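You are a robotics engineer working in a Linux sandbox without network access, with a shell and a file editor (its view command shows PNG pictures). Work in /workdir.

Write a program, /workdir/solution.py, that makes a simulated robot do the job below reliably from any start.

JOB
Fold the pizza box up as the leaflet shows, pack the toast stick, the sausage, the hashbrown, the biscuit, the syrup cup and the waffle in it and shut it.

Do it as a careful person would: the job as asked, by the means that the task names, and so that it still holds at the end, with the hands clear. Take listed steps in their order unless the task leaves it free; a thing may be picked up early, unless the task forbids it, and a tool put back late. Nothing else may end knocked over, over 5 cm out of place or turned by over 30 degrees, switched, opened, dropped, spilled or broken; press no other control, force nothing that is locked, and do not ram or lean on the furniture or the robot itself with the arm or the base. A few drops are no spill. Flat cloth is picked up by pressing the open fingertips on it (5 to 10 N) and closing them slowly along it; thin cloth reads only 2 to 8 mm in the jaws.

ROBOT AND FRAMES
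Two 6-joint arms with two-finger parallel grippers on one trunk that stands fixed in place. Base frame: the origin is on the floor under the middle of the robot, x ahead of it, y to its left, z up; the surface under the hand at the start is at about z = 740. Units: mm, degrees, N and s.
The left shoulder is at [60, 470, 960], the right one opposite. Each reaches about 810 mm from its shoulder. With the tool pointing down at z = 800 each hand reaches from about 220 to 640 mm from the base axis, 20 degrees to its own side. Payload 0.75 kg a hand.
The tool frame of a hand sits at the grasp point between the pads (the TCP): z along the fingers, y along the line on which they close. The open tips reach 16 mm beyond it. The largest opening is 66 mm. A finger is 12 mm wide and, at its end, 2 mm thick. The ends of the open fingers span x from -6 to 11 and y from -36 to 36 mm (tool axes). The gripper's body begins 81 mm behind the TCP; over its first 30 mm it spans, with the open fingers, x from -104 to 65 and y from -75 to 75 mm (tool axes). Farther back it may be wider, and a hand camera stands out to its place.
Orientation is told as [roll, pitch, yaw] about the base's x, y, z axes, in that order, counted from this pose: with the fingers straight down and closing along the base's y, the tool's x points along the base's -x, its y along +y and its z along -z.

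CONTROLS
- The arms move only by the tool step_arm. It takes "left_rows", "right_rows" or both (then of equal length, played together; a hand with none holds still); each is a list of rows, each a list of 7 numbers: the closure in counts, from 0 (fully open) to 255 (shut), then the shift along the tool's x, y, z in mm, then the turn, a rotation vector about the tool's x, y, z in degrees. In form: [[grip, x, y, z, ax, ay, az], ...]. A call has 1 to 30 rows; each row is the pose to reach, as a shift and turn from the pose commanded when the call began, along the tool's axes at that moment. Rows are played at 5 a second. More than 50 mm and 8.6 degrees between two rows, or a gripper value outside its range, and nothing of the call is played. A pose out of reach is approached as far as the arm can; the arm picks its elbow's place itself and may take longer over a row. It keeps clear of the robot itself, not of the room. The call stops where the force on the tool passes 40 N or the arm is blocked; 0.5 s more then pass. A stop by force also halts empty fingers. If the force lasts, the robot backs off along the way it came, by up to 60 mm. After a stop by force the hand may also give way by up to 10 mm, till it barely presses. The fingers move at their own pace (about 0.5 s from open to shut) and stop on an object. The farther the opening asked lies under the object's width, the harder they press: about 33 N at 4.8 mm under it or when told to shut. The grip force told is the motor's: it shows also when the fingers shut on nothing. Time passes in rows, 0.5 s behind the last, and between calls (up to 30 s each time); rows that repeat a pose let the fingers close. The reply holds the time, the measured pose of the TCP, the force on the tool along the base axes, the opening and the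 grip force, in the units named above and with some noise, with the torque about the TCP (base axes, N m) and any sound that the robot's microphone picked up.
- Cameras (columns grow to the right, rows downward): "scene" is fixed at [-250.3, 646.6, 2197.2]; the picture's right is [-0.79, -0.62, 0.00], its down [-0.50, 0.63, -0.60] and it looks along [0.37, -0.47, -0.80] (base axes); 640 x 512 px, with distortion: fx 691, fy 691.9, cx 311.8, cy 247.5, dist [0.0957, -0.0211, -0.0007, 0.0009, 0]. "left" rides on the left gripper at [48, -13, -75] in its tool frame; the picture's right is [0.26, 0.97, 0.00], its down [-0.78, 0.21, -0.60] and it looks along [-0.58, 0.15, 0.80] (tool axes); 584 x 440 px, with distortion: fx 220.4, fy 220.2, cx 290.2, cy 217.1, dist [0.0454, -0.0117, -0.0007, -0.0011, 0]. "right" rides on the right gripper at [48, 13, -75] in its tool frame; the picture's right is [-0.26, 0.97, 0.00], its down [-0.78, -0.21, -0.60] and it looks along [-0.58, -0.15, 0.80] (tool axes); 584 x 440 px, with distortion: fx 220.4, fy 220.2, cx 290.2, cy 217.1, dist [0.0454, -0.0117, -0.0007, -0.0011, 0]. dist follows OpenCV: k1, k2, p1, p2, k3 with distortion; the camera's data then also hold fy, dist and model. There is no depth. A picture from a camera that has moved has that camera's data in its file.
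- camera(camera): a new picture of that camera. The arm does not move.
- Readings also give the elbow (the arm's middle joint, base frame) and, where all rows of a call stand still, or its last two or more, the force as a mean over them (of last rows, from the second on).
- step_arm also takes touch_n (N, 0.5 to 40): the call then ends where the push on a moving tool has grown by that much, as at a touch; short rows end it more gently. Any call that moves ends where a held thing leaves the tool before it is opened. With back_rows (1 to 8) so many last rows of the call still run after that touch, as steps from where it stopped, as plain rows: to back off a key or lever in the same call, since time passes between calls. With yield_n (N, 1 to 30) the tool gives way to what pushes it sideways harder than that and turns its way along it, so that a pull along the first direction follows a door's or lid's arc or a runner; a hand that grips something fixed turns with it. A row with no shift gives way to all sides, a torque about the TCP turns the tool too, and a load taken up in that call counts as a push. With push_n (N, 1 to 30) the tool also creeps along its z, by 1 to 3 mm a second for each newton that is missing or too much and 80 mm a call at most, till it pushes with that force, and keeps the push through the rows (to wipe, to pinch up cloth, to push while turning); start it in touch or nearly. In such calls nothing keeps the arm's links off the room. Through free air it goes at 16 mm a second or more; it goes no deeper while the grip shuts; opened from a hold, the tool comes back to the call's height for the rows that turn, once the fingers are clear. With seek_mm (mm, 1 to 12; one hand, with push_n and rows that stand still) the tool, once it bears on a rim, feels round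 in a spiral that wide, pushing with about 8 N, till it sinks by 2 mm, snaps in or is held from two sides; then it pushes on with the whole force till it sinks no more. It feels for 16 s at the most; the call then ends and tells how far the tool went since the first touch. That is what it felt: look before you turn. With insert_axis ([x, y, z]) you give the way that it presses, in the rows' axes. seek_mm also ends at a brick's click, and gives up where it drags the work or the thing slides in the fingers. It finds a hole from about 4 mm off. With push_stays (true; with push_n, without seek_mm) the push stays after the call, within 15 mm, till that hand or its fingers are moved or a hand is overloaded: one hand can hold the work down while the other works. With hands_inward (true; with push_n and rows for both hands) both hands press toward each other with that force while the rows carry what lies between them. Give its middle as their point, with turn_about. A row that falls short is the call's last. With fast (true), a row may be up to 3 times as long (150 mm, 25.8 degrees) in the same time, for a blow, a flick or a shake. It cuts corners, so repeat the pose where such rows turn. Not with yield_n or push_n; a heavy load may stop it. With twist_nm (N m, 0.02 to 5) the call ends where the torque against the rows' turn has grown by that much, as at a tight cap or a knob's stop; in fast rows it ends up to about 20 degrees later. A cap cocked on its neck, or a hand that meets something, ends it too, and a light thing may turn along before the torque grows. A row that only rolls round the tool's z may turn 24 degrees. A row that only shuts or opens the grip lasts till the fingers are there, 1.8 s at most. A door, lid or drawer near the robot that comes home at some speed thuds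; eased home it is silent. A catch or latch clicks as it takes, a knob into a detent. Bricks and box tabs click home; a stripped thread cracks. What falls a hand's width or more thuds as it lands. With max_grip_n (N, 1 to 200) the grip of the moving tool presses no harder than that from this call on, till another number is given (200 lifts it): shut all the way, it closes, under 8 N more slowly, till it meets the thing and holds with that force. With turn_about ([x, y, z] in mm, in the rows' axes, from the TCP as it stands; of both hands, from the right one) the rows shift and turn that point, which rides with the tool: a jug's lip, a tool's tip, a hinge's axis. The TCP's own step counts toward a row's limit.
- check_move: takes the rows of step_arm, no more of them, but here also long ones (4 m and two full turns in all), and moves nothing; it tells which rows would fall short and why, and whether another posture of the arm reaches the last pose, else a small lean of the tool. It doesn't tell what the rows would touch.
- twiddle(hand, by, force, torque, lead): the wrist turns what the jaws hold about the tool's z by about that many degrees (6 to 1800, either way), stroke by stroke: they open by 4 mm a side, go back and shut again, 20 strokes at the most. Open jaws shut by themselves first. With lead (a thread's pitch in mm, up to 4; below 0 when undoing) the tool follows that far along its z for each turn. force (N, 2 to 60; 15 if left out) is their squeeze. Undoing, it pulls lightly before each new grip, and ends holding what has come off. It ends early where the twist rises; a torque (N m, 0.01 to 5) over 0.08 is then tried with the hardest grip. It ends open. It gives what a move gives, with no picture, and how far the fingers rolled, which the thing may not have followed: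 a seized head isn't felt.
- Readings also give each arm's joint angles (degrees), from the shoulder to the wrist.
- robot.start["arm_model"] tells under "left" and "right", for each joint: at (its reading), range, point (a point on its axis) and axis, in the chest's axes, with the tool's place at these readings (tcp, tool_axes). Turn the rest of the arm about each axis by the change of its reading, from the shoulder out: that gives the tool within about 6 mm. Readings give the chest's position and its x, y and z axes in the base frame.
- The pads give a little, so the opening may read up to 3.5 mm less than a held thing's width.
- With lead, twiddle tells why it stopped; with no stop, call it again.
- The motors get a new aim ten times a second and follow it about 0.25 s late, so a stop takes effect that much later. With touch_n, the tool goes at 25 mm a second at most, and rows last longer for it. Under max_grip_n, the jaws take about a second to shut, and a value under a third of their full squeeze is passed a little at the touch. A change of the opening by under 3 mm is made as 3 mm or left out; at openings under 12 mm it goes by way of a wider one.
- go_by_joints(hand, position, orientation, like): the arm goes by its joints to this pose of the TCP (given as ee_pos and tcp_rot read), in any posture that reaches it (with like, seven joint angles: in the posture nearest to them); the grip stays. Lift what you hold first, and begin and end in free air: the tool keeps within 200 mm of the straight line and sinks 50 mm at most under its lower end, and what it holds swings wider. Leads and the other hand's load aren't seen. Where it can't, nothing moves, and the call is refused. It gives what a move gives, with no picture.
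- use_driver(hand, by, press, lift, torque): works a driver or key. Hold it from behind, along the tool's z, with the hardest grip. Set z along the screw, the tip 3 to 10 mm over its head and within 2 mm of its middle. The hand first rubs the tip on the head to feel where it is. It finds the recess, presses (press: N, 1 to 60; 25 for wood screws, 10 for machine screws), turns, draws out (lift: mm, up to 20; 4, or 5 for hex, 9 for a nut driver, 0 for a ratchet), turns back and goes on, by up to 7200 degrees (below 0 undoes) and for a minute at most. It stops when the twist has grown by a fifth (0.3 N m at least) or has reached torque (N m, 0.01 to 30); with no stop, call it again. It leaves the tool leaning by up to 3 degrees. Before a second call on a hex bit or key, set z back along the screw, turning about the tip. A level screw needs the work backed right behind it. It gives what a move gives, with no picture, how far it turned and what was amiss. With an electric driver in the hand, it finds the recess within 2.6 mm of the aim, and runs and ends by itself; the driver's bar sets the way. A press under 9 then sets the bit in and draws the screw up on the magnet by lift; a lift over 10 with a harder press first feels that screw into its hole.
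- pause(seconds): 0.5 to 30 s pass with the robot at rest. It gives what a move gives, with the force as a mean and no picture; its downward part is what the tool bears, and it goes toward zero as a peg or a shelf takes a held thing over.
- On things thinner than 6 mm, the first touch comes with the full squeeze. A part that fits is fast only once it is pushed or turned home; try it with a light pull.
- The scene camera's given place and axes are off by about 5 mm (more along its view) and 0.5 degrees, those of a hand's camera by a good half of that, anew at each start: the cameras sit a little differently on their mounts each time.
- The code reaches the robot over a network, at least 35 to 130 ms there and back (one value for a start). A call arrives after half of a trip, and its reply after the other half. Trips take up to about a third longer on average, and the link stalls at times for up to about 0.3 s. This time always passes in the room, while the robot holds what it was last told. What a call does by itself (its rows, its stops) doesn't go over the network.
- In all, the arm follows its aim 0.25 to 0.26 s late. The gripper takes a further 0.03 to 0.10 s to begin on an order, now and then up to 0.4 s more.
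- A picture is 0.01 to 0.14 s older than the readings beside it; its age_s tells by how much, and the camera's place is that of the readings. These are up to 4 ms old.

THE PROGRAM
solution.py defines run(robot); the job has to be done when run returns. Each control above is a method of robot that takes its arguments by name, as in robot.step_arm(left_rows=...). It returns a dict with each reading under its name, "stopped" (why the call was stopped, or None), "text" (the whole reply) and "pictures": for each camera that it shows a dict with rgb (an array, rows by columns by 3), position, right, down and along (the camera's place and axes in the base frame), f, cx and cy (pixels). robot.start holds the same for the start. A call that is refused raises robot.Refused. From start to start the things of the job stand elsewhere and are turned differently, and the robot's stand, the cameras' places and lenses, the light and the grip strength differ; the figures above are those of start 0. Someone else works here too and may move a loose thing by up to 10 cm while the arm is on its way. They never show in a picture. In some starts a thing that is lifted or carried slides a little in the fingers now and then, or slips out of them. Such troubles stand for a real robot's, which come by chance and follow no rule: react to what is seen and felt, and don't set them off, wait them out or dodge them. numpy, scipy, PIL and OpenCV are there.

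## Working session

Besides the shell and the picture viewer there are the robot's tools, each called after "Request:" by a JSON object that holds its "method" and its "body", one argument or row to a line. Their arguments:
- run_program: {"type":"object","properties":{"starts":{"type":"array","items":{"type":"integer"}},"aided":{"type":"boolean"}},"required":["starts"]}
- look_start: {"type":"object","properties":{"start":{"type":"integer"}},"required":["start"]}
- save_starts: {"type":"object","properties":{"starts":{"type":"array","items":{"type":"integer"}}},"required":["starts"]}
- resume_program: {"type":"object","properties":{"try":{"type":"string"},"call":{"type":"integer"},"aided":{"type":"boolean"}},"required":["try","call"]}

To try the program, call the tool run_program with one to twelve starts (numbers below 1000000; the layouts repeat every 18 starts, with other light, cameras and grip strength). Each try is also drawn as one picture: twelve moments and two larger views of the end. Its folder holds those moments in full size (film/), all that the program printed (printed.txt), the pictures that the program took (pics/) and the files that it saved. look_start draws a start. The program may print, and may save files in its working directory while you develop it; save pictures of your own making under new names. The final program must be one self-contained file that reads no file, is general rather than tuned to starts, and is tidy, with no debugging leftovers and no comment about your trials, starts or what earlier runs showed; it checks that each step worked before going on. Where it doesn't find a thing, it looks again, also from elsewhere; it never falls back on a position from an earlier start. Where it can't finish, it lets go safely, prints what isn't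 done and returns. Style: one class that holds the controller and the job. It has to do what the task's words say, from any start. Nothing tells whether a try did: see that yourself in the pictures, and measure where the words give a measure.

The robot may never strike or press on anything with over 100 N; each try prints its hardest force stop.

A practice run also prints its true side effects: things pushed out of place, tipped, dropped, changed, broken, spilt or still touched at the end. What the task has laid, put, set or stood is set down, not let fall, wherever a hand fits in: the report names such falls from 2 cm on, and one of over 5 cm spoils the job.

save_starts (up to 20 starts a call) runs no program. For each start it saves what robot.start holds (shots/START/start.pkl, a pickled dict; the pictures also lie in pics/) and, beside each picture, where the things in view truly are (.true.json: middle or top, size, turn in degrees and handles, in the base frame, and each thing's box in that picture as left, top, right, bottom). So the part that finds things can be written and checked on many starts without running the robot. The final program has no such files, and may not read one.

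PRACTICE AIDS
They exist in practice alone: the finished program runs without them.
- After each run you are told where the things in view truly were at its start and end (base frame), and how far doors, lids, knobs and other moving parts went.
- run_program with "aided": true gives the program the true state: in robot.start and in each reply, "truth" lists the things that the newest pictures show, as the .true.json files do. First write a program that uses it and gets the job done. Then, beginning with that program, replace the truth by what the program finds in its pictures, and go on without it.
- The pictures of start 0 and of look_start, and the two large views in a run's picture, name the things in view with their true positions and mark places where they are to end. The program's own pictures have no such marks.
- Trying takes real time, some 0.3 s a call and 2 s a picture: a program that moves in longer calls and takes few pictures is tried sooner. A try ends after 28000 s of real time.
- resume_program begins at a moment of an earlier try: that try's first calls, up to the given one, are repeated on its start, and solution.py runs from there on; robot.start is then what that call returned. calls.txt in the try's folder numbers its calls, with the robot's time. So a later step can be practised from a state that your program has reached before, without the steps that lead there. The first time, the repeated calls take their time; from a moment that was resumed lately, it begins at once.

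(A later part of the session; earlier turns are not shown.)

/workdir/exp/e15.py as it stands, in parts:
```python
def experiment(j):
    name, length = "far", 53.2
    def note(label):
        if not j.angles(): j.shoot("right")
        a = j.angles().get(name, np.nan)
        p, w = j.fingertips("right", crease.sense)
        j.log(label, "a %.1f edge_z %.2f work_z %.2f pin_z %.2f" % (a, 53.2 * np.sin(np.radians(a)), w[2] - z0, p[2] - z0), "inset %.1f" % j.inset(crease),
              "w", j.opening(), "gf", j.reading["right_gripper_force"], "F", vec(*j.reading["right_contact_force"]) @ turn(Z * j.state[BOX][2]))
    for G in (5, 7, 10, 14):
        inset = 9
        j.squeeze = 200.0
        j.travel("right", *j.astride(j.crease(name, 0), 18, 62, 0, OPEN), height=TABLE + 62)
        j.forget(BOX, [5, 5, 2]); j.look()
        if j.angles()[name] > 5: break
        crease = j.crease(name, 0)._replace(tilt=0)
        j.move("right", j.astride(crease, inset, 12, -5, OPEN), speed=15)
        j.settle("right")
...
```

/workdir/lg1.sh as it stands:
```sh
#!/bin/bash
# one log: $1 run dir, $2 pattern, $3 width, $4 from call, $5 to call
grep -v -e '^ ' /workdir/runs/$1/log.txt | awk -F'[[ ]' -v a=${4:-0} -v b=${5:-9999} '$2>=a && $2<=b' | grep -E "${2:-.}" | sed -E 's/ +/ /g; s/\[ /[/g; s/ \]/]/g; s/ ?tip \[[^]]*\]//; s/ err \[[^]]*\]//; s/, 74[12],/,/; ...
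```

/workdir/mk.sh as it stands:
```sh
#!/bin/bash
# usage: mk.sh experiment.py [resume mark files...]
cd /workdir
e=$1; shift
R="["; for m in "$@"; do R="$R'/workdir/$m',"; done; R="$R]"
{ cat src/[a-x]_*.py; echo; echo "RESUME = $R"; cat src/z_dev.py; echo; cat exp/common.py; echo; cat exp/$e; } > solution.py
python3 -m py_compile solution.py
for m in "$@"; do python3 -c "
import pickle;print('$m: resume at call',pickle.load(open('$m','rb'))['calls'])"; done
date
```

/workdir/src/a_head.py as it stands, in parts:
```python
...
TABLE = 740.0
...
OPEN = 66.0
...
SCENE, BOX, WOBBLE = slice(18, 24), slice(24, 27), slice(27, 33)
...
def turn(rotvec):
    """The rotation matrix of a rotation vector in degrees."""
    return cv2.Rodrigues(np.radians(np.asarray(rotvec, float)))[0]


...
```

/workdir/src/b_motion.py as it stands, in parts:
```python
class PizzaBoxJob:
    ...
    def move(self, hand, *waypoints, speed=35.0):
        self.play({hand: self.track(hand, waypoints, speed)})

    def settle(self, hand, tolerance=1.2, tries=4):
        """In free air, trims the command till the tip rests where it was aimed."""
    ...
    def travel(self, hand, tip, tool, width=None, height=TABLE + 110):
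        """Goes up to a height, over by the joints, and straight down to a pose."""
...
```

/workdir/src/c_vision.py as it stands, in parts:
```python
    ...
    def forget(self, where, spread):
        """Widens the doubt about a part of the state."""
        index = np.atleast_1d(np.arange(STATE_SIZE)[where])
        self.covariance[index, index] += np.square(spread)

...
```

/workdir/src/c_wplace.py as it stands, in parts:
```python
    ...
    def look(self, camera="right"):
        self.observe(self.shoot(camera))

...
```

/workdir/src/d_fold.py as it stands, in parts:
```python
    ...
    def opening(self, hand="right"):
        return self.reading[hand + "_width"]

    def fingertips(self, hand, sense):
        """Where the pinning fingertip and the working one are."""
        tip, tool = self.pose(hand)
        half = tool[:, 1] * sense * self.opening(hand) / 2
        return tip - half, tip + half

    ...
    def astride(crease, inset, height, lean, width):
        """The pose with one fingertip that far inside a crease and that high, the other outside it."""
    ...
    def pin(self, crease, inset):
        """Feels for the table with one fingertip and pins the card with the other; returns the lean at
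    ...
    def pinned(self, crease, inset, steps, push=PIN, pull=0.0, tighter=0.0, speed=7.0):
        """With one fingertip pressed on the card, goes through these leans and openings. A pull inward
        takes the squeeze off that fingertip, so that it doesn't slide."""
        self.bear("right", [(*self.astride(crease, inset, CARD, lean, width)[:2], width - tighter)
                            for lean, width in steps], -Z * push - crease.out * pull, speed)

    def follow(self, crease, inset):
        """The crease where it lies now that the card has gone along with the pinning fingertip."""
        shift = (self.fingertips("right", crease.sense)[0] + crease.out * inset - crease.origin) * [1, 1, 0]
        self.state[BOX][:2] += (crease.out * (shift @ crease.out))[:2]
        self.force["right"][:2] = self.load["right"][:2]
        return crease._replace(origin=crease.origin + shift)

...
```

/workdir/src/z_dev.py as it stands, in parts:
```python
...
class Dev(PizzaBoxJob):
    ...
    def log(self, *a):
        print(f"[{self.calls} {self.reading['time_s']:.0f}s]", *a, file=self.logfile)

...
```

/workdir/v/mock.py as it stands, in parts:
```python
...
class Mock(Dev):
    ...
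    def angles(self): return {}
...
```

```bash
cd /workdir; for k in 2 8 12; do echo == $k; ./lg1.sh 050_start$k 'place|crease|RETRY|MARK|NOTE|Trace|seated|rolled|leant|swept' 120 16; done
```

```text
== 2
17 crease near 65 1 0 46.0 0
24 seated 2.75 w 58.1 gf 1.0 F [-3.1 -1.9 16.7] (432,-237,-14) 
26 NOTE [stopped in row 6 (right hand): the held thing left the tool; 
27 rolled 46 52.7 inset 2.7 w 42.9 gf 0.0 F [-3.2 -0.7 9.1] (435,-238,-14) near=20
31 crease near 65 1 -10 46.0 17
38 rolled 46 51.6 inset 5.9 w 46.6 gf 6.2 F [-5.9 -6.4 26.] (438,-238,-14) near=72
43 crease near 65 1 -10 46.0 36
50 leant w 10.0 gf 16.3 F [-2. -0.9 9.8] (437,-240,-14) NFE=-4 near=137 NBE=-4
54 crease near 65 1 -10 46.0 70
61 swept 156 inset 41.5 35.1 w 21.5 gf 7.1 F [-3.3 -1.1 22.8] (439,-241,-15) NFE=-8 near=139 NBE=-8
66 crease near 65 1 -10 46.0 93
66 MARK near call 66
66 place [24. -12. -42.] 36 12 now 36 room 20
72 place [0. 0. 0.] 15 13 now 15 room 23
74 crease far 0 -1 0 46.0 0
81 seated 2.94 w 59.2 gf 0.7 F [1.6 1.8 16.2] (461,-249,-57) near=84
83 rolled 46 54.8 inset 5.6 w 45.9 gf 0.1 F [0.6 3.3 15.8] (460,-248,-57) near=84
87 crease far 0 -1 0 46.0 0
94 seated 3.06 w 59.6 gf 0.1 F [1.9 2.4 15.7] (460,-248,-57) near=84
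96 rolled 46 54.2 inset 5.4 w 45.1 gf 0.0 F [2. 1.3 17.2] (459,-247,-58) near=84
100 crease far 0 -1 0 46.0 0
107 seated 3.25 w 59.2 gf 0.6 F [3. 2.5 16.2] (459,-247,-58) near=84
109 rolled 46 54.5 inset 3.1 w 45.1 gf 0.1 F [1.3 2.1 15.5] (458,-246,-58) near=84 far=1
113 crease far 0 -1 0 46.0 1
119 seated 3.48 w 57.7 gf 0.1 F [-0. -1.2 18.4] (458,-246,-58) near=84 far=1
121 rolled 46 52.9 inset 1.4 w 43.7 gf 0.1 F [2.8 2.2 14.2] (456,-244,-59) near=84 far=2
125 crease far 0 -1 0 46.0 2
133 seated 3.39 w 59.6 gf 0.1 F [1.1 -4.3 19.8] (455,-244,-59) near=84
135 rolled 46 55.0 inset 2.3 w 44.4 gf 0.0 F [3.2 -0.7 18.1] (453,-241,-59) near=83 far=11
139 crease far 0 -1 0 46.0 10
144 rolled 46 56.8 inset 3.2 w 48.8 gf 7.8 F [4.1 5.3 16.7] (450,-237,-60) near=83 far=57
148 crease far 0 -1 0 46.0 27
153 rolled 46 48.8 inset 11.6 w 37.0 gf 1.4 F [1.4 4.2 12.9] (450,-237,-60) near=83 far=98
155 leant w 4.8 gf 0.1 F [3.8 -0.9 14.4] (450,-237,-60) near=83 far=129
159 crease far 0 -1 0 46.0 68
163 swept 156 inset 40.1 30.0 w 20.4 gf 5.1 F [3.8 -0.8 17.8] (449,-236,-59) near=83 FFE=-3 FBE=-3 far=136
168 crease far 0 -1 0 46.0 82
168 MARK far call 168
168 place [12. -24. 6.] 17 0 now 19 room 27
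174 place [0. 0. 0.] 0 0 now 0 room 27
191 NOTE [stopped in row 2 (right hand): the held thing left the tool; 
201 RETRY fold_easiest the isnt where it was
206 place [48. 12. 12.] 18 0 now 159 room 18
212 place [0. 0. 0.] 1 0 now 1 room 19
224 RETRY fold_easiest the near back ear isnt folded in
227 place [0. 0. 0.] 0 0 now 0 room 11
242 MARK far_front_ear call 242
242 place [0. 0. 0.] 0 0 now 0 room 19
244 RETRY fold_easiest the isnt where it was
246 place [0. 0. 0.] 8 8 now 8 room 20
259 MARK near_front_ear call 259
259 place [0. 0. 0.] 8 8 now 8 room 14
274 MARK near_back_ear call 274
274 place [0. 0. 0.] 14 8 now 14 room 11
276 RETRY fold_easiest the isnt where it was
278 place [0. 0. 0.] 20 16 now 20 room 7
280 RETRY fold_easiest the isnt where it was
282 place [0. 0. 0.] 28 24 now 28 room 7
284 RETRY fold_easiest the isnt where it was
286 place [0. 0. 0.] 36 32 now 36 room 7
288 RETRY fold_easiest the isnt where it was
290 place [0. 0. 0.] 44 40 now 44 room 7
292 RETRY fold_easiest the isnt where it was
294 place [0. 0. 0.] 52 48 now 52 room 7
296 RETRY fold_easiest the isnt where it was
296 Traceback (most recent call last):
296 MARK end call 296
== 8
17 crease far 65 -1 0 46.0 0
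22 seated 2.78 w 58.8 gf 4.7 F [4.8 0.7 15.6] (347,-325,14) 
24 rolled 46 54.0 inset 8.8 w 42.9 gf 0.1 F [1.6 -0.2 14.9] (346,-325,13) far=5
28 crease far 65 -1 0 46.0 5
35 seated 2.91 w 57.4 gf 0.6 F [-0. -0.5 15.9] (344,-327,14) far=3
37 rolled 46 52.7 inset 8.2 w 49.6 gf 5.5 F [1.6 -0.9 21.1] (337,-329,13) far=48
41 crease far 65 -1 -10 46.0 18
46 rolled 46 51.5 inset 10.1 w 45.9 gf 7.4 F [6.3 0.7 11.4] (329,-333,13) far=67
51 crease far 65 -1 -10 46.0 33
56 rolled 46 40.3 inset 16.5 w 30.7 gf 0.1 F [-1.6 0.7 15.2] (329,-333,13) far=108
57 leant w 9.2 gf 15.9 F [-0.6 -0.2 10.6] (329,-333,13) FFE=-3 far=136 FBE=-3
61 crease far 65 -1 -10 46.0 70
67 swept 156 inset 42.0 39.6 w 21.1 gf 5.6 F [4.3 -0.9 13.1] (322,-337,15) FFE=-3 far=137 FBE=-3
72 crease far 65 -1 -10 46.0 83
72 MARK far call 72
72 place [60. 12. -42.] 42 21 now 511 room 20
78 place [0. 0. 0.] 24 24 now 24 room 19
80 crease near 65 1 0 46.0 0
86 seated 2.86 w 60.7 gf 4.3 F [-3. -2.1 17.9] (381,-330,-25) far=83
88 NOTE [stopped in row 6 (right hand): the held thing left the tool; 
89 rolled 46 56.1 inset 1.8 w 46.6 gf 0.1 F [-3. 0.9 8.4] (383,-332,-25) near=21 far=83
93 crease near 65 1 0 46.0 21
97 rolled 46 52.0 inset 8.7 w 47.4 gf 6.1 F [-3.4 0.1 15.5] (384,-332,-25) near=79 far=83
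102 crease near 65 1 0 46.0 41
109 rolled 46 37.6 inset 5.5 w 29.2 gf 0.0 F [-1.2 1.7 6.2] (389,-333,-24) near=16 far=83
110 leant w 5.5 gf 0.1 F [-3.1 -1.9 4.6] (389,-333,-24) near=16 far=83
114 crease near 65 1 0 46.0 10
119 rolled 46 54.3 inset 4.8 w 47.7 gf 9.3 F [-1.8 1.7 17.4] (388,-331,-23) near=61 far=83
123 crease near 65 1 0 46.0 26
129 rolled 46 50.0 inset 12.1 w 39.2 gf 4.0 F [-2.6 0.2 9.6] (388,-331,-23) near=95 far=83
131 leant w 5.9 gf 1.6 F [-0.7 -1.4 16.4] (387,-332,-23) NFE=-1 near=134 far=82 NBE=-1
135 crease near 65 1 0 46.0 71
139 swept 156 inset 42.5 37.4 w 22.6 gf 7.6 F [-3.9 -4.5 23.8] (390,-332,-23) NFE=-7 near=140 far=82 NBE=-7
144 crease near 65 1 0 46.0 97
144 MARK near call 144
144 place [0. 0. 0.] 0 0 now 0 room 25
161 NOTE [stopped in row 2 (right hand): the held thing left the tool; 
171 RETRY fold_easiest the isnt where it was
176 place [24. 0. 12.] 18 0 now 60 room 29
182 place [0. 0. 0.] 0 0 now 0 room 26
193 NOTE [stopped in row 8 (right hand): the held thing left the tool; 
198 MARK far_front_ear call 198
198 place [0. 0. 0.] 0 0 now 0 room 20
200 RETRY fold_easiest the isnt where it was
202 place [0. 0. 0.] 8 8 now 8 room 16
215 MARK near_front_ear call 215
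215 place [0. 0. 0.] 8 8 now 8 room 24
228 RETRY fold_easiest the far back ear isnt folded in
230 place [0. 0. 0.] 16 16 now 16 room 21
244 MARK far_back_ear call 244
244 place [36. 12. 18.] 19 0 now 85 room 18
250 place [0. 0. 0.] 0 0 now 0 room 18
264 MARK near_back_ear call 264
264 place [-60. -204. 18.] 31 7 now 32 room 20
270 place [0. 0. 0.] 7 7 now 7 room 20
272 crease inner 0 1 0 46.0 0
278 seated 3.24 w 59.9 gf 0.4 F [-1.5 2.4 19.5] (371,-549,11) NFE=74 FFE=73 near=80 far=84 NBE=73
280 rolled 46 55.5 inset 5.0 w 52.2 gf 5.0 F [-0.1 5.1 16.1] (373,-552,11) top=12 inner=40 NFE=74 FFE=73 near=80 far=84 
284 crease inner 0 1 0 46.0 12
292 rolled 46 54.3 inset 5.5 w 45.9 gf 3.5 F [-0.7 3.5 9.1] (375,-561,11) top=6 inner=57 NFE=74 FFE=73 near=80 far=83 NB
296 crease inner 0 1 0 46.0 42
304 rolled 46 39.6 inset 15.6 w 30.0 gf 1.9 F [1.2 1.7 6.7] (374,-563,11) top=8 inner=96 NFE=74 FFE=73 near=80 far=83 NB
305 leant w 7.0 gf 6.0 F [-1.7 0.1 16.2] (374,-564,11) top=7 inner=130 NFE=74 FFE=73 near=80 far=83 NBE=73
309 crease inner 0 1 0 46.0 68
309 MARK inner call 309
309 place [-60. 120. 18.] 39 17 now 68 room 18
315 place [0. 0. 0.] 18 18 now 18 room 12
317 RETRY fold_easiest the isnt where it was
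321 place [0. 0. 0.] 21 21 now 21 room 12
323 RETRY fold_easiest the isnt where it was
327 place [0. 0. 0.] 26 26 now 26 room 13
329 RETRY fold_easiest the isnt where it was
333 place [0. 0. 0.] 26 26 now 26 room 12
335 RETRY fold_easiest the isnt where it was
339 place [0. 0. 0.] 29 29 now 29 room 13
341 RETRY fold_easiest the isnt where it was
345 place [0. 0. 0.] 30 30 now 30 room 12
347 RETRY fold_easiest the isnt where it was
349 Traceback (most recent call last):
349 MARK end call 349
== 12
26 place [0. 0. 0.] 40 40 now 40 room 41
28 crease far 0 -1 0 46.0 0
34 seated 3.00 w 60.1 gf 1.3 F [3. 0.8 16.4] (365,-205,8) 
36 rolled 46 55.6 inset 9.4 w 44.3 gf 0.0 F [4.7 0.2 13.9] (358,-207,7) far=10
40 crease far 0 -1 0 46.0 10
49 rolled 46 60.1 inset 8.6 w 51.1 gf 4.8 F [5.5 0.9 12.5] (351,-210,7) far=62
53 crease far 0 -1 0 46.0 29
58 rolled 46 48.1 inset 16.4 w 37.5 gf 0.1 F [-3.9 -2.6 19.8] (348,-211,7) far=102
60 leant w 7.8 gf 4.8 F [2.1 0.2 11.2] (347,-212,7) FFE=-1 FBE=-1 far=135
64 crease far 0 -1 0 46.0 73
72 swept 173 inset 45.1 35.2 w 16.7 gf 9.5 F [5.2 -0.5 23.6] (345,-213,7) FFE=-12 FBE=-12 far=142
77 crease far 0 -1 0 46.0 86
77 MARK far call 77
77 place [120. -24. -54.] 25 0 now 580 room 44
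83 place [0. 0. 0.] 1 1 now 1 room 44
85 crease near 0 1 0 46.0 0
95 seated 2.82 w 58.6 gf 1.5 F [-1.9 -2.2 14.7] (462,-241,-46) far=86
97 rolled 46 53.5 inset 2.9 w 43.4 gf 0.1 F [-1.7 2.1 15.8] (463,-244,-46) near=12 far=86
101 crease near 0 1 0 46.0 12
109 rolled 46 54.5 inset 5.5 w 49.6 gf 3.9 F [-2.9 2.8 16.2] (464,-245,-46) near=64 far=85
113 crease near 0 1 0 46.0 31
120 rolled 46 44.4 inset 16.7 w 33.8 gf 0.0 F [-0.2 3.8 14.6] (464,-246,-46) near=105 far=85
121 NOTE [stopped in row 7 (right hand): the held thing left the tool; 
122 leant w 6.2 gf 0.0 F [-2.2 -0.3 15.4] (464,-247,-46) NFE=-1 near=129 NBE=-1 far=85
126 crease near 0 1 0 46.0 71
133 swept 156 inset 41.8 34.0 w 21.4 gf 5.8 F [-2.7 1.3 18.8] (467,-250,-46) NFE=-4 near=138 NBE=-5 far=85
138 crease near 0 1 0 46.0 89
138 MARK near call 138
138 place [0. 0. 0.] 0 0 now 0 room 53
163 MARK near_front_ear call 163
163 place [0. 0. 0.] 0 0 now 0 room 52
165 RETRY fold_easiest the isnt where it was
167 place [0. 0. 0.] 0 0 now 0 room 52
178 RETRY fold_easiest the far front ear isnt folded in
180 place [0. 0. 0.] 0 0 now 0 room 60
182 RETRY fold_easiest the isnt where it was
184 place [0. 0. 0.] 8 8 now 8 room 60
186 RETRY fold_easiest the isnt where it was
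188 place [0. 0. 0.] 8 8 now 8 room 60
196 NOTE [stopped in row 8 (right hand): the held thing left the tool; 
201 MARK far_front_ear call 201
201 place [0. 0. 0.] 8 8 now 8 room 66
214 MARK far_back_ear call 214
214 place [0. 0. 0.] 16 16 now 16 room 72
216 RETRY fold_easiest the isnt where it was
218 place [0. 0. 0.] 24 24 now 24 room 70
232 MARK near_back_ear call 232
232 place [60. -192. 60.] 34 7 now 317 room 21
239 place [0. 0. 0.] 8 8 now 8 room 20
241 crease inner 0 1 0 46.0 0
246 seated 3.11 w 59.5 gf 0.0 F [-2.4 1.6 17.4] (518,-450,15) NFE=78 near=83 FFE=78 NBE=73 far=71
248 rolled 46 53.1 inset 4.9 w 53.3 gf 6.7 F [2.3 2.5 17.1] (519,-450,15) NFE=78 inner=33 top=19 near=83 FFE=78 NBE=73 f
252 crease inner 0 1 0 46.0 13
261 rolled 46 54.1 inset 8.6 w 50.8 gf 5.0 F [1.1 3.8 15.1] (519,-451,15) NFE=78 inner=59 top=14 near=83 FFE=78 NBE=73 f
265 crease inner 0 1 0 46.0 30
275 NOTE [stopped in row 10 (right hand): the held thing left the tool; 
276 leant w 7.4 gf 2.2 F [0.2 3.8 6.4] (519,-457,16) NFE=78 inner=85 top=45 near=83 FFE=78 NBE=73 far=71
280 crease inner 0 1 0 46.0 90
280 MARK inner call 280
280 place [-168. -48. 48.] 27 2 now 203 room 40
286 place [-24. 12. 6.] 18 1 now 35 room 43
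292 place [-24. 0. 6.] 18 1 now 31 room 41
298 place [-24. 0. 6.] 18 1 now 27 room 44
300 crease near wing -225 -1 0 46.0 0
310 seated 3.22 w 57.0 gf 0.6 F [-2. -0. 13.3] (370,-505,57) near=83 NBE=72 FBE=74
312 rolled 46 47.4 inset 6.1 w 40.9 gf 0.1 F [-3.6 -3.8 10.] (371,-504,57) near=83 NBE=72 NW=30 FBE=74
316 crease near wing -225 -1 18 46.0 24
321 rolled 46 42.2 inset 16.7 w 36.9 gf 5.4 F [-1.7 -1.2 14.] (371,-502,56) near=83 NBE=72 NW=94 FBE=74
323 leant w 5.9 gf 5.7 F [-0.9 -0.5 16.5] (371,-502,56) near=83 NBE=72 NW=146 FBE=74
327 crease near wing -225 -1 18 46.0 76
331 swept 169 inset 48.8 43.7 w 15.8 gf 0.1 F [-1.7 -0.7 16.5] (373,-501,56) near=83 NBE=72 NW=168 FBE=74
336 crease near wing -225 -1 18 46.0 108
336 MARK near_wing call 336
336 place [-24. -72. 48.] 31 8 now 113 room 21
342 place [-12. 84. 12.] 23 3 now 32 room 24
348 place [-24. 24. -6.] 18 1 now 20 room 20
354 place [-12. 0. 6.] 20 3 now 36 room 29
356 crease far wing -225 1 0 46.0 0
362 seated 3.03 w 57.0 gf 0.8 F [1.5 3.1 16.5] (368,-475,108) NBE=72 NW=100 FBE=74 far=71
364 rolled 46 45.0 inset 11.7 w 32.9 gf 0.0 F [2.3 -8.1 11.9] (368,-475,109) NBE=72 NW=100 FW=2 FBE=74 far=71
368 crease far wing -225 1 0 46.0 2
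375 seated 2.85 w 57.4 gf 2.0 F [1.4 -2.2 16.7] (368,-475,109) NBE=72 NW=100 FW=1 FBE=74 far=71
377 rolled 46 47.0 inset 4.4 w 41.9 gf 6.8 F [3.7 -2.8 16.5] (368,-479,109) NBE=72 NW=100 FW=49 FBE=74 far=71
381 crease far wing -225 1 -18 46.0 21
389 rolled 46 43.2 inset 17.9 w 43.7 gf 8.7 F [0.5 -4.2 16.3] (369,-480,108) NBE=72 NW=100 FW=83 FBE=74 far=71
394 crease far wing -225 1 -18 46.0 43
399 rolled 46 33.4 inset 16.6 w 22.6 gf 0.1 F [0.2 -3.1 13.2] (369,-480,108) NBE=72 NW=100 FW=115 FBE=74 far=71
400 leant w 7.4 gf 7.3 F [-1.3 -0.4 14.8] (368,-481,109) NBE=72 NW=100 FW=146 FBE=74 far=71
404 crease far wing -225 1 -18 46.0 76
410 swept 170 inset 47.9 47.3 w 15.8 gf 0.0 F [0.8 -2.3 16.7] (369,-483,108) NBE=72 NW=100 FW=169 FBE=74 far=71
415 RETRY fold_easiest the isnt where it was
417 place [-24. 24. 6.] 26 9 now 52 room 38
423 place [-24. 12. 0.] 25 8 now 44 room 39
429 place [-24. 12. 0.] 26 9 now 47 room 42
435 place [-24. 0. 0.] 26 9 now 47 room 44
437 crease far wing -225 1 -18 46.0 101
437 MARK far_wing call 437
437 place [144. -216. 60.] 45 17 now 396 room 21
445 place [0. 0. 0.] 17 17 now 17 room 22
448 crease flap 0 1 0 46.0 0
455 seated 2.92 w 58.0 gf 1.6 F [-0.9 -2.3 15.8] (513,-667,176) NBE=72 NW=100 FW=102 FBE=74
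457 rolled 46 48.8 inset 9.9 w 46.5 gf 4.2 F [-1.2 -4.7 14.1] (514,-670,176) NBE=72 flap=57 NW=100 FW=102 FBE=74 far=86
461 crease flap 0 1 0 46.0 12
469 rolled 46 48.3 inset 17.4 w 36.9 gf 0.1 F [-2.1 -1.4 14.3] (514,-672,176) NBE=72 flap=103 NW=100 FW=102 FBE=74 far=8
473 crease flap 0 1 0 46.0 45
478 swept 165 inset 29.2 31.2 w 15.2 gf 14.1 F [2. 0.6 20.6] (514,-672,176) NBE=72 flap=159 NW=100 FW=102 FBE=74 far=86
483 crease flap 0 1 0 46.0 92
483 MARK flap call 483
483 MARK end call 483
```

```bash
cd /workdir; grep -E "   row|ear|pinned" runs/050_start12/log.txt | sed -E 's/ +/ /g; s/\[ /[/g; s/ \]/]/g; s/\[[0-9.]+, [-0-9.]+, [0-9.]+\] [0-9.]+//; s/tip \[[^]]*\] err \[[^]]*\]//' | head -24 | cut -c1-170; for k in 2 8 12; do ./lg1.sh 050_start$k 'ear (over|free)' 140 | sed -E 's/ w .*\) / /'; echo; done
```

```text
[85 178s] crease near 0 1 0 46.0 0
[97 199s] rolled 46 53.5 inset 2.9  w 43.4 gf 0.1 F [-1.7 2.1 15.8] box (463, -244, 741, -46, 0) near=12 far=86
[101 204s] look right 92/0 d [-6.8 -0.8 -0.4] near=12~1/12
[101 204s] crease near 0 1 0 46.0 12
[108 215s] pinch 62.6 inset 10.6  w 60.8 gf 6.2 F [-2.5 -2.9 18.] box (463, -244, 741, -46, 0) near=12 far=86
[109 219s] rolled 46 54.5 inset 5.5  w 49.6 gf 3.9 F [-2.9 2.8 16.2] box (464, -245, 741, -46, 0) near=64 far=85
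[113 225s] look right 92/0 d [-7.7 -1.6 -0.5] near=31~1/31
[113 225s] crease near 0 1 0 46.0 31
[119 235s] pinch 62.2 inset 16.6  w 58.0 gf 6.8 F [-2.5 0.1 15.6] box (464, -246, 741, -46, 0) near=32 far=85
[120 239s] rolled 46 44.4 inset 16.7  w 33.8 gf 0.0 F [-0.2 3.8 14.6] box (464, -246, 741, -46, 0) near=105 far=85
[122 242s] leant  w 6.2 gf 0.0 F [-2.2 -0.3 15.4] box (464, -247, 741, -46, 0) NFE=-1 near=129 NBE=-1 far=85
[126 248s] look right 100/0 d [-7.6 -0.3 0.4] near=71~1/70
[126 248s] crease near 0 1 0 46.0 71
[133 261s] swept 156 inset 41.8 34.0  w 21.4 gf 5.8 F [-2.7 1.3 18.8] box (467, -250, 741, -46, 0) NFE=-4 near=138 NBE=-5 far=85
[138 283s] look right 85/9 d [-10.8 3.4 0.3] near=89~1/83
[138 283s] crease near 0 1 0 46.0 89
[138 283s] MARK near call 138
[140 288s] look right 53/3 d [-10.6 3.6 0.3] FFE=0~0/-4 near=88~1/83
[143 292s] beside ear  w 66.0 gf 0.1 F [-0.2 -1.2 -0.2] box (467, -251, 741, -47, 0) near=83 FFE=-4 far=85
[144 294s] pinned  w 66.0 gf 0.0 F [0.6 1.2 13.6] box (467, -251, 741, -47, 0) near=83 FFE=-4 far=85
[145 295s] row [-75.1 65.3 2.3] [-122.9 110.3 5.1] w 65.7 cmd 63.6 gf 0.0 F [0.2 -2.1 18.6]  near=83 FFE=-4 far=85
[146 296s] row [-74.5 65. 2.3] [-110. 116.5 5.2] w 62.6 cmd 61.2 gf 0.1 F [0.7 -1.3 19.1]  NFE=6 near=84 FFE=-4 far=85
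[147 297s] row [-73.9 64.7 2.3] [-95.3 117.4 5.1] w 57.0 cmd 57.7 gf 0.0 F [0.7 5.9 11.2]  NFE=22 near=94 FFE=-4 far=85
[148 298s] row [-73.4 63.9 2.3] [-81.6 116.2 4.7] w 53.0 cmd 53.0 gf 0.7 F [0.9 2.7 11.4]  NFE=53 near=92 FFE=-4 far=85
193 ear over NFE=128 near=80 FFE=-1 far=81
197 ear free NFE=72 near=80 FFE=-1 far=80
220 ear over NFE=72 near=74 NBE=126 FBE=-1 far=80
221 ear free NFE=72 near=74 NBE=69 FBE=-1 far=80
238 ear over NFE=72 near=74 front=1 FFE=137 FBE=-1 far=75
239 ear free NFE=72 near=74 FFE=72 FBE=-1 far=74
254 ear over NFE=140 near=75 NBE=69 FFE=71 far=74
255 ear free NFE=78 near=75 NBE=69 FFE=71 far=74
270 ear over NFE=77 near=74 NBE=138 FBE=-1 far=74
271 ear free NFE=77 near=74 NBE=75 FBE=-1 far=74

163 ear over top=1 NFE=127 near=80 far=82 NBE=-10
167 ear free top=1 NFE=71 near=80 far=82 NBE=-4
194 ear over top=1 NFE=71 FFE=136 near=80 far=75
195 ear free top=1 NFE=71 FFE=74 near=80 far=73
210 ear over top=1 NFE=135 FFE=74 near=80 far=73 NBE=-9
211 ear free NFE=75 FFE=74 near=80 far=73
224 ear over FFE=74 near=80 far=70 NBE=-9 FBE=142
225 ear free FFE=73 near=80 far=70 NBE=-9 FBE=76
240 ear over FFE=73 near=80 far=70 NBE=-9 FBE=140
241 ear free FFE=73 near=80 far=70 NBE=-9 FBE=78
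259 ear over NFE=74 near=80 far=70 NW=1 NBE=138 FBE=78
260 ear free NFE=74 near=80 far=70 NW=1 NBE=73 FBE=78

155 ear over NFE=147 near=74 FFE=-4 far=85
159 ear free NFE=79 near=74 FFE=-4 far=85
174 ear over NFE=79 near=74 FFE=136 FBE=-5 far=74
175 ear free NFE=78 near=74 FFE=71 FBE=-5 far=73
197 ear over NFE=78 near=74 FFE=138 FBE=-5 far=74
198 ear free NFE=78 near=74 FFE=79 FBE=-5 far=74
210 ear over near=74 FFE=78 FBE=142 far=71
211 ear free near=74 FFE=78 FBE=75 far=71
227 ear over NFE=78 near=80 NBE=139 FBE=75 far=71
228 ear free NFE=78 near=80 NBE=73 FBE=75 far=71
```

```bash
cd /workdir; grep -E "   row" runs/050_start12/log.txt | sed -E 's/ +/ /g; s/\[ /[/g; s/ \]/]/g; s/\[[0-9.]+, [-0-9.]+, [0-9.]+\] [0-9.]+//; s/FFE=-4 far=85//' | tail -10 | cut -c1-170; echo;  grep -E "   row" runs/050_start8/log.txt | sed -E 's/ +/ /g; s/\[ /[/g; s/ \]/]/g; s/\[[0-9.]+, [-0-9.]+, [0-9.]+\] [0-9.]+//' | cut -c1-150; ./lg1.sh 050_start12 'look' 130 160 240
```

```text
[150 300s] row [-73.5 64.7 2.4] [-65.3 98.7 4.1] w 35.0 cmd 35.0 gf 0.2 F [0.3 5. 10.4]  NFE=100 near=83 
[151 301s] row [-73.5 64.6 2.3] [-65.2 98.9 4.] w 35.3 cmd 35.0 gf 0.1 F [1.7 1.3 14.6]  NFE=100 near=83 
[152 302s] row [-73.4 65.5 2.4] [-63. 86.6 3.7] w 23.6 cmd 23.7 gf 0.1 F [1.8 3.9 11.]  NFE=123 near=79 
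[153 303s] row [-73.3 65.6 2.4] [-64.5 76.3 3.1] w 13.9 cmd 13.7 gf 0.0 F [1.1 4.4 9.7]  NFE=138 near=76 
[154 304s] row [-72.3 65.9 2.3] [-67.8 69.3 2.6] w 5.6 cmd 5.0 gf 10.1 F [-0.2 2.9 7.4]  NFE=147 near=74 
[155 305s] row [-72.3 65.8 2.3] [-67.6 69.4 2.6] w 5.9 cmd 5.0 gf 3.4 F [2. 3. 10.6]  NFE=147 near=74 
[156 306s] row [-76.1 62.4 2.2] [-53.8 84.3 3.4] w 31.3 cmd 30.0 gf 3.0 F [-0.3 -11.1 24.]  NFE=115 near=74 
[157 307s] row [-77.8 61.4 2.] [-41.2 102.7 3.8] w 55.2 cmd 54.0 gf 3.1 F [-0.3 -11.4 23.5]  NFE=89 near=74 
[158 308s] row [-78.5 61. 1.9] [-36.3 111.7 3.6] w 66.0 cmd 66.0 gf 0.0 F [-2.9 -11.8 24.]  NFE=79 near=74 
[159 309s] row [-78.5 61.1 2.] [-36.4 111.9 3.9] w 66.0 cmd 66.0 gf 0.1 F [-1.4 -6.1 21.2]  NFE=79 near=74 

[152 313s] row [-74.6 65.9 3.] [-122.4 111.2 6.2] w 65.9 cmd 63.6 gf 0.1 F [-2.7 -2.7 21.1]  NFE=-10 near=88 far=82 NBE=-10
[153 314s] row [-74.1 66.2 3.1] [-108.8 116.3 6.] w 61.0 cmd 61.2 gf 0.2 F [-2.1 -2.2 20.7]  NFE=7 near=93 far=82 NBE=-10
[154 316s] row [-73.6 65.7 3.5] [-98.8 118.8 5.9] w 58.8 cmd 57.7 gf 2.7 F [-1.7 -4.7 25.1]  top=1 front=-1 NFE=15 near=100 far=82 NBE=-10
[155 317s] row [-72.8 66.3 4.] [-89.5 120.7 6.2] w 57.0 cmd 53.0 gf 11.9 F [-0.8 -3.1 25.2]  top=2 front=-2 NFE=16 near=101 far=82 NBE=-10
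[156 318s] row [-76.5 65.7 3.2] [-72.6 106.2 5.2] w 40.7 cmd 41.0 gf 0.1 F [1.9 4.7 10.2]  top=1 NFE=59 near=92 far=82 NBE=-10
[157 319s] row [-76.4 66.2 3.2] [-68.7 99.7 5.] w 34.4 cmd 35.0 gf 0.6 F [1.7 4.3 10.9]  top=1 NFE=76 near=90 far=82 NBE=-10
[158 320s] row [-76.4 66.1 3.1] [-68.7 99.6 4.9] w 34.4 cmd 35.0 gf 0.2 F [1. 0.7 12.6]  top=1 NFE=76 near=90 far=82 NBE=-10
[159 321s] row [-76.1 66.3 3.3] [-65.3 88.6 4.7] w 24.8 cmd 23.7 gf 0.2 F [2.4 3.1 12.9]  top=1 NFE=106 near=84 far=82 NBE=-10
[160 322s] row [-75.7 66.9 3.2] [-67.3 77.2 3.9] w 13.3 cmd 13.7 gf 0.3 F [2.3 2.1 13.4]  top=1 NFE=131 near=80 far=82 NBE=-10
[162 324s] row [-74.1 68.3 3.4] [-69.7 71.6 3.8] w 5.5 cmd 5.0 gf 0.0 F [4.6 6.4 9.3]  top=1 NFE=127 near=80 far=82 NBE=-10
[163 325s] row [-74. 68.2 3.3] [-69.7 71.5 3.7] w 5.5 cmd 5.0 gf 0.1 F [2.8 3.5 11.2]  top=1 NFE=127 near=80 far=82 NBE=-10
[164 326s] row [-78.4 64.1 3.1] [-56.2 85.9 4.4] w 31.1 cmd 30.0 gf 2.2 F [-4.8 -5.3 25.3]  top=1 NFE=96 near=79 far=82 NBE=-6
[165 327s] row [-81.1 61.6 3.] [-44.2 102.1 4.6] w 54.8 cmd 54.0 gf 2.9 F [-5.8 -8.2 27.8]  top=1 NFE=72 near=80 far=82 NBE=-4
[166 328s] row [-81.6 61. 2.8] [-38.5 110.8 4.2] w 65.9 cmd 66.0 gf 0.2 F [-8.1 -8.8 29.5]  top=1 NFE=71 near=80 far=82 NBE=-4
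[167 329s] row [-81.6 61.1 2.9] [-38.7 111. 4.3] w 65.9 cmd 66.0 gf 0.2 F [-5.7 -6.9 25.5]  top=1 NFE=71 near=80 far=82 NBE=-4
163 look right 60/7 d [-7. 1. -0.4] FFE=0~0/-4 near=88~3/74 NFE=92~2/79
165 look right 12/0 d [-7. 1. -0.4] FBE=0~0/-5 near=88~3/74 NFE=92~2/79
167 look right 111/2 d [-4.8 0.9 -0.4] FFE=0~0/-4 FBE=0~0/-5 near=88~3/74 NFE=92~2/79
169 look right 105/0 d [-4.7 -0.1 -0.5] FFE=0~0/-4 FBE=0~0/-5 near=88~3/74 NFE=92~2/79
178 look right 46/0 d [-6.5 0.8 -0.2] far=86~3/73 FFE=-0~15/71 near=89~3/74 NFE=92~1/78
180 look right 95/0 d [-6.2 0.8 -0.] far=86~3/73 FFE=94~2/71 FBE=0~0/-5 near=89~3/74 NFE=92~1/78
182 look right 20/3 d [-6. 1.3 -0.] far=86~3/73 FFE=94~2/71 FBE=0~0/-5 near=89~3/74
184 look right 88/0 d [-6.4 0.8 -0.1] far=86~3/73 FFE=94~2/71 FBE=0~0/-5 near=89~3/74 NFE=92~1/78
186 look right 12/0 d [-6.5 0.4 -0.] far=86~3/73 FBE=0~0/-5 near=89~3/74 NFE=92~1/78
188 look right 94/0 d [-6.5 0.7 -0.] far=86~3/73 FFE=94~2/71 FBE=0~0/-5 near=89~3/74 NFE=92~1/78
190 look right 71/0 d [-6.1 0.3 -0.1] far=86~3/73 FFE=94~2/71 FBE=0~0/-5 near=89~3/74 NFE=92~1/78
201 look right 58/0 d [-4.4 -0.6 0.7] far=80~2/74 FFE=77~1/79 near=89~3/74 NFE=91~1/78
203 look right 36/6 d [-4.5 -1.3 0.5] far=78~1/74 FBE=0~0/-5 near=89~3/74
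214 look right 50/0 d [-5. -1.7 -0.2] far=77~3/71 FBE=72~2/75 near=89~3/74 NFE=91~1/78
216 look right 11/0 d [-5.2 -1.8 -0.2] far=77~3/71 near=89~3/74 NFE=91~1/78
218 look right 130/0 d [-6. -0.4 0.1] near=89~3/74 NFE=91~1/78
220 look right 20/0 d [-6.2 -0.7 0.1] near=89~3/74 NFE=91~1/78
232 look right 40/0 d [-13.4 2.7 0.5] near=89~1/80 NFE=91~1/78 NBE=70~1/73
239 look right 124/0 d [-5.5 3.3 -0.6] near=89~1/83 NFE=91~1/78
```

```bash
cd /workdir; python3 - <<'EOF'
s=open('exp/e15.py').read()
a=s.index("    for G in")
s=s[:a]+'''    for G, P, flip, yaw, tilt in TRIALS:
        inset = 9
        j.squeeze = 200.0
        c = j.crease(name, 0)
        c = c._replace(sense=c.sense * flip)
        try:
            j.travel("right", *j.astride(c, 18, 62, 0, OPEN), height=TABLE + 62)
        except Failed:
            j.log("VARIANT unreachable"); continue
        j.forget(BOX, [5, 5, 2]); j.look()
        if j.angles()[name] > 2.5: break
        crease = j.crease(name, 0)
        crease = crease._replace(tilt=tilt, sense=c.sense, out=turn(Z * yaw) @ crease.out)
        inset -= abs(yaw) / 5
        j.move("right", j.astride(crease, inset, 12, -5, OPEN), speed=15)
        j.settle("right")
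        level = j.pin(crease, inset) - 0.4
        z0 = j.fingertips("right", crease.sense)[0][2] - 3
        inset = j.inset(crease)
        j.squeeze = float(G)
        j.log("VARIANT", G, P, flip, yaw, tilt, "level %.1f" % level)
        j.pinned(crease, inset, [(level + 0.4, 66)], P, pull=2)
        j.pinned(crease, inset, [(level, length + inset)] * 2, P, pull=2, tighter=10, speed=60)
        note("pinch")
        held = j.opening()
        for leans in [np.r_[np.linspace(level + 0.3, 1, 6), 3, 5, 7], [9, 11], [13, 15], [17, 19, 21]]:
            j.pinned(crease, inset, [(l, held) for l in leans], P, pull=2, tighter=10, speed=60)
            note("lean %.1f" % leans[-1])
            if j.opening() < held - 8: break
        j.pinned(crease, inset, [(leans[-1] - 2, OPEN), (0, OPEN)], 12)
        crease = j.follow(crease, inset)
        j.move("right", j.astride(crease, inset, 10, 0, OPEN), speed=8)
TRIALS = [(8.5, 17, 1, 0, 6), (8.5, 17, 1, 0, -6), (8.5, 17, 1, 10, 0), (8.5, 17, 1, -10, 0), (13, 26, 1, 0, 0), (8.5, 17, -1, 0, 0)]
'''
open('exp/e15.py','w').write(s)
EOF
./mk.sh e15.py runs/047_start2/mark_pre.pkl
```

```text
runs/047_start2/mark_pre.pkl: resume at call 59
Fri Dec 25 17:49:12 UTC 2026
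```

Request:
{"method": "resume_program", "body": {
  "try": "047_start2",
  "call": 59,
  "aided": true
}}

```text
start 2: the program ran to its end; ended at 246 s after 70 calls; force stops 0; side effects: none; picture: runs/051_start2/film.png
truly, at the start (base frame, mm): pizza box middle [432.0, -237.0, 741.0], turned 166.0 degrees; toast stick middle [558.0, 60.0, 762.0], turned 71.0 degrees; pizza box inside top [432.0, -238.0, 743.0], turned 166.0 degrees; sausage middle [499.0, 72.0, 762.0], turned 66.0 degrees; hashbrown middle [412.0, 68.0, 760.0], turned 157.0 degrees; biscuit middle [444.0, 152.0, 764.0], turned 69.0 degrees; syrup cup middle [323.0, 102.0, 763.0], turned 69.0 degrees; waffle middle [362.0, 183.0, 760.0], turned 72.0 degrees; pizza box right front ear middle [343.0, -83.0, 741.0], turned to -0.0 degrees (shut 90.0, open 0.0); pizza box right side middle [313.0, -207.0, 741.0], turned to 0.0 degrees (shut 90.0, open 0.0); pizza box front wall middle [463.0, -112.0, 741.0], turned to -0.0 degrees (shut 90.0, open 0.0); pizza box wall top middle [470.0, -83.0, 741.0], turned to -0.0 degrees (shut 90.0, open 0.0); pizza box inner wall middle [477.0, -54.0, 741.0], turned to 0.0 degrees (shut 90.0, open 0.0); serving board middle [451.0, 101.0, 746.0], turned 69.0 degrees; pizza box right back ear middle [282.0, -331.0, 741.0], turned to 0.0 degrees (shut 90.0, open 0.0); pizza box left front ear middle [582.0, -142.0, 741.0], turned to -0.0 degrees (shut 90.0, open 0.0)
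truly, at the end (base frame, mm): pizza box middle [454.0, -244.0, 741.0], turned 126.0 degrees; toast stick middle [561.0, 64.0, 762.0], turned 72.0 degrees; pizza box inside top [453.0, -245.0, 743.0], turned 126.0 degrees; sausage middle [501.0, 75.0, 762.0], turned 67.0 degrees; hashbrown middle [414.0, 69.0, 760.0], turned 158.0 degrees; biscuit middle [445.0, 154.0, 764.0], turned 70.0 degrees; syrup cup middle [325.0, 102.0, 763.0], turned 70.0 degrees; waffle middle [363.0, 183.0, 760.0], turned 73.0 degrees; pizza box left side middle [526.0, -344.0, 745.0], turned to 7.8 degrees (shut 90.0, open 0.0); pizza box left back ear middle [423.0, -419.0, 745.0], turned to 0.3 degrees (shut 90.0, open 0.0); pizza box left front ear middle [630.0, -269.0, 745.0], turned to 0.3 degrees (shut 90.0, open 0.0); pizza box back wall middle [350.0, -320.0, 741.0], turned to 0.0 degrees (shut 90.0, open 0.0); pizza box front wall middle [558.0, -169.0, 742.0], turned to 0.2 degrees (shut 90.0, open 0.0); pizza box wall top middle [582.0, -151.0, 742.0], turned to -0.0 degrees (shut 90.0, open 0.0); pizza box right side middle [395.0, -162.0, 768.0], turned to 79.3 degrees (shut 90.0, open 0.0); pizza box inner wall middle [606.0, -134.0, 742.0], turned to -0.0 degrees (shut 90.0, open 0.0)
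truly, parts that move: pizza box right front ear turns from 90 (shut) to 0 (open) degrees: -0 at the start, -0 to -0 on the way, -0 at the end; pizza box right side turns from 90 (shut) to 0 (open) degrees: 0 at the start, 0 to 79.7 on the way, 79.3 at the end; pizza box front wall turns from 90 (shut) to 0 (open) degrees: -0 at the start, -0 to 0.4 on the way, 0.2 at the end; pizza box wall top turns from 90 (shut) to 0 (open) degrees: -0 at the start, -0 to -0 on the way, -0 at the end; pizza box inner wall turns from 90 (shut) to 0 (open) degrees: 0 at the start, 0 to 0 on the way, -0 at the end; pizza box right back ear turns from 90 (shut) to 0 (open) degrees: 0 at the start, 0 to 0 on the way, 0 at the end; pizza box left front ear turns from 90 (shut) to 0 (open) degrees: -0 at the start, -0 to 0.3 on the way, 0.3 at the end; pizza box left side turns from 90 (shut) to 0 (open) degrees: 0.1 at the start, 0 to 27.3 on the way, 7.8 at the end
```

```bash
cd /workdir; ./lg1.sh $(ls runs | tail -1) 'VAR|pinch|lean|Trace|NOTE' 130
```

```text
68 VARIANT 8.5 17 1 0 6 level -2.2
70 pinch a 0.0 edge_z 0.00 work_z 0.75 pin_z 3.11 inset 7.9 w 61.4 gf 7.3 F [1.5 -1.6 19.4]
71 lean 7.0 a 10.5 edge_z 9.69 work_z 10.30 pin_z 3.33 inset 8.3 w 61.0 gf 5.9 F [1.8 0.9 15.3]
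72 lean 11.0 a 0.1 edge_z 0.09 work_z 12.78 pin_z 3.27 inset 8.1 w 51.8 gf 0.0 F [-0.2 0. 17.]
80 VARIANT 8.5 17 1 0 -6 level -1.9
82 pinch a 0.1 edge_z 0.09 work_z 0.97 pin_z 3.09 inset 8.3 w 61.8 gf 9.4 F [1.5 -1.3 17.6]
83 lean 7.0 a 10.3 edge_z 9.51 work_z 10.39 pin_z 3.20 inset 8.5 w 61.4 gf 8.3 F [2. 0.2 16.7]
84 lean 11.0 a 14.4 edge_z 13.23 work_z 14.26 pin_z 3.17 inset 8.4 w 61.0 gf 7.5 F [2. -0.5 16.]
85 lean 15.0 a 0.1 edge_z 0.09 work_z 16.02 pin_z 3.41 inset 7.8 w 50.3 gf 0.0 F [2.1 1.5 15.1]
93 VARIANT 8.5 17 1 10 0 level -2.4
95 pinch a 0.1 edge_z 0.09 work_z 0.31 pin_z 3.03 inset 6.4 w 61.0 gf 9.2 F [2.5 -0.3 17.]
96 lean 7.0 a 0.2 edge_z 0.19 work_z 8.87 pin_z 3.07 inset 5.8 w 50.7 gf 0.1 F [-0.4 -1.8 16.3]
106 VARIANT 8.5 17 1 -10 0 level -2.4
108 pinch a 0.1 edge_z 0.09 work_z 0.25 pin_z 3.00 inset 7.3 w 62.9 gf 8.2 F [3.3 1.1 17.6]
109 lean 7.0 a 10.7 edge_z 9.88 work_z 10.23 pin_z 3.25 inset 7.6 w 62.5 gf 7.2 F [3.2 3. 12.9]
110 lean 11.0 a 0.0 edge_z 0.00 work_z 12.80 pin_z 3.10 inset 6.9 w 52.9 gf 0.0 F [0.2 -0. 17.2]
118 VARIANT 13 26 1 0 0 level -2.3
120 pinch a 0.0 edge_z 0.00 work_z 0.05 pin_z 2.81 inset 8.8 w 62.2 gf 12.0 F [2.4 2.2 30.2]
121 lean 7.0 a 10.9 edge_z 10.06 work_z 10.39 pin_z 3.35 inset 8.9 w 61.4 gf 10.7 F [1.9 1.3 19.4]
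122 lean 11.0 a 15.6 edge_z 14.31 work_z 14.47 pin_z 3.31 inset 8.7 w 61.0 gf 12.9 F [1.7 1. 23.]
123 lean 15.0 a 20.3 edge_z 18.46 work_z 18.56 pin_z 3.36 inset 9.0 w 60.7 gf 11.6 F [1.5 0.7 26.7]
124 lean 21.0 a 27.3 edge_z 24.40 work_z 24.23 pin_z 3.28 inset 9.3 w 60.3 gf 12.2 F [2. -0.1 25.2]
```

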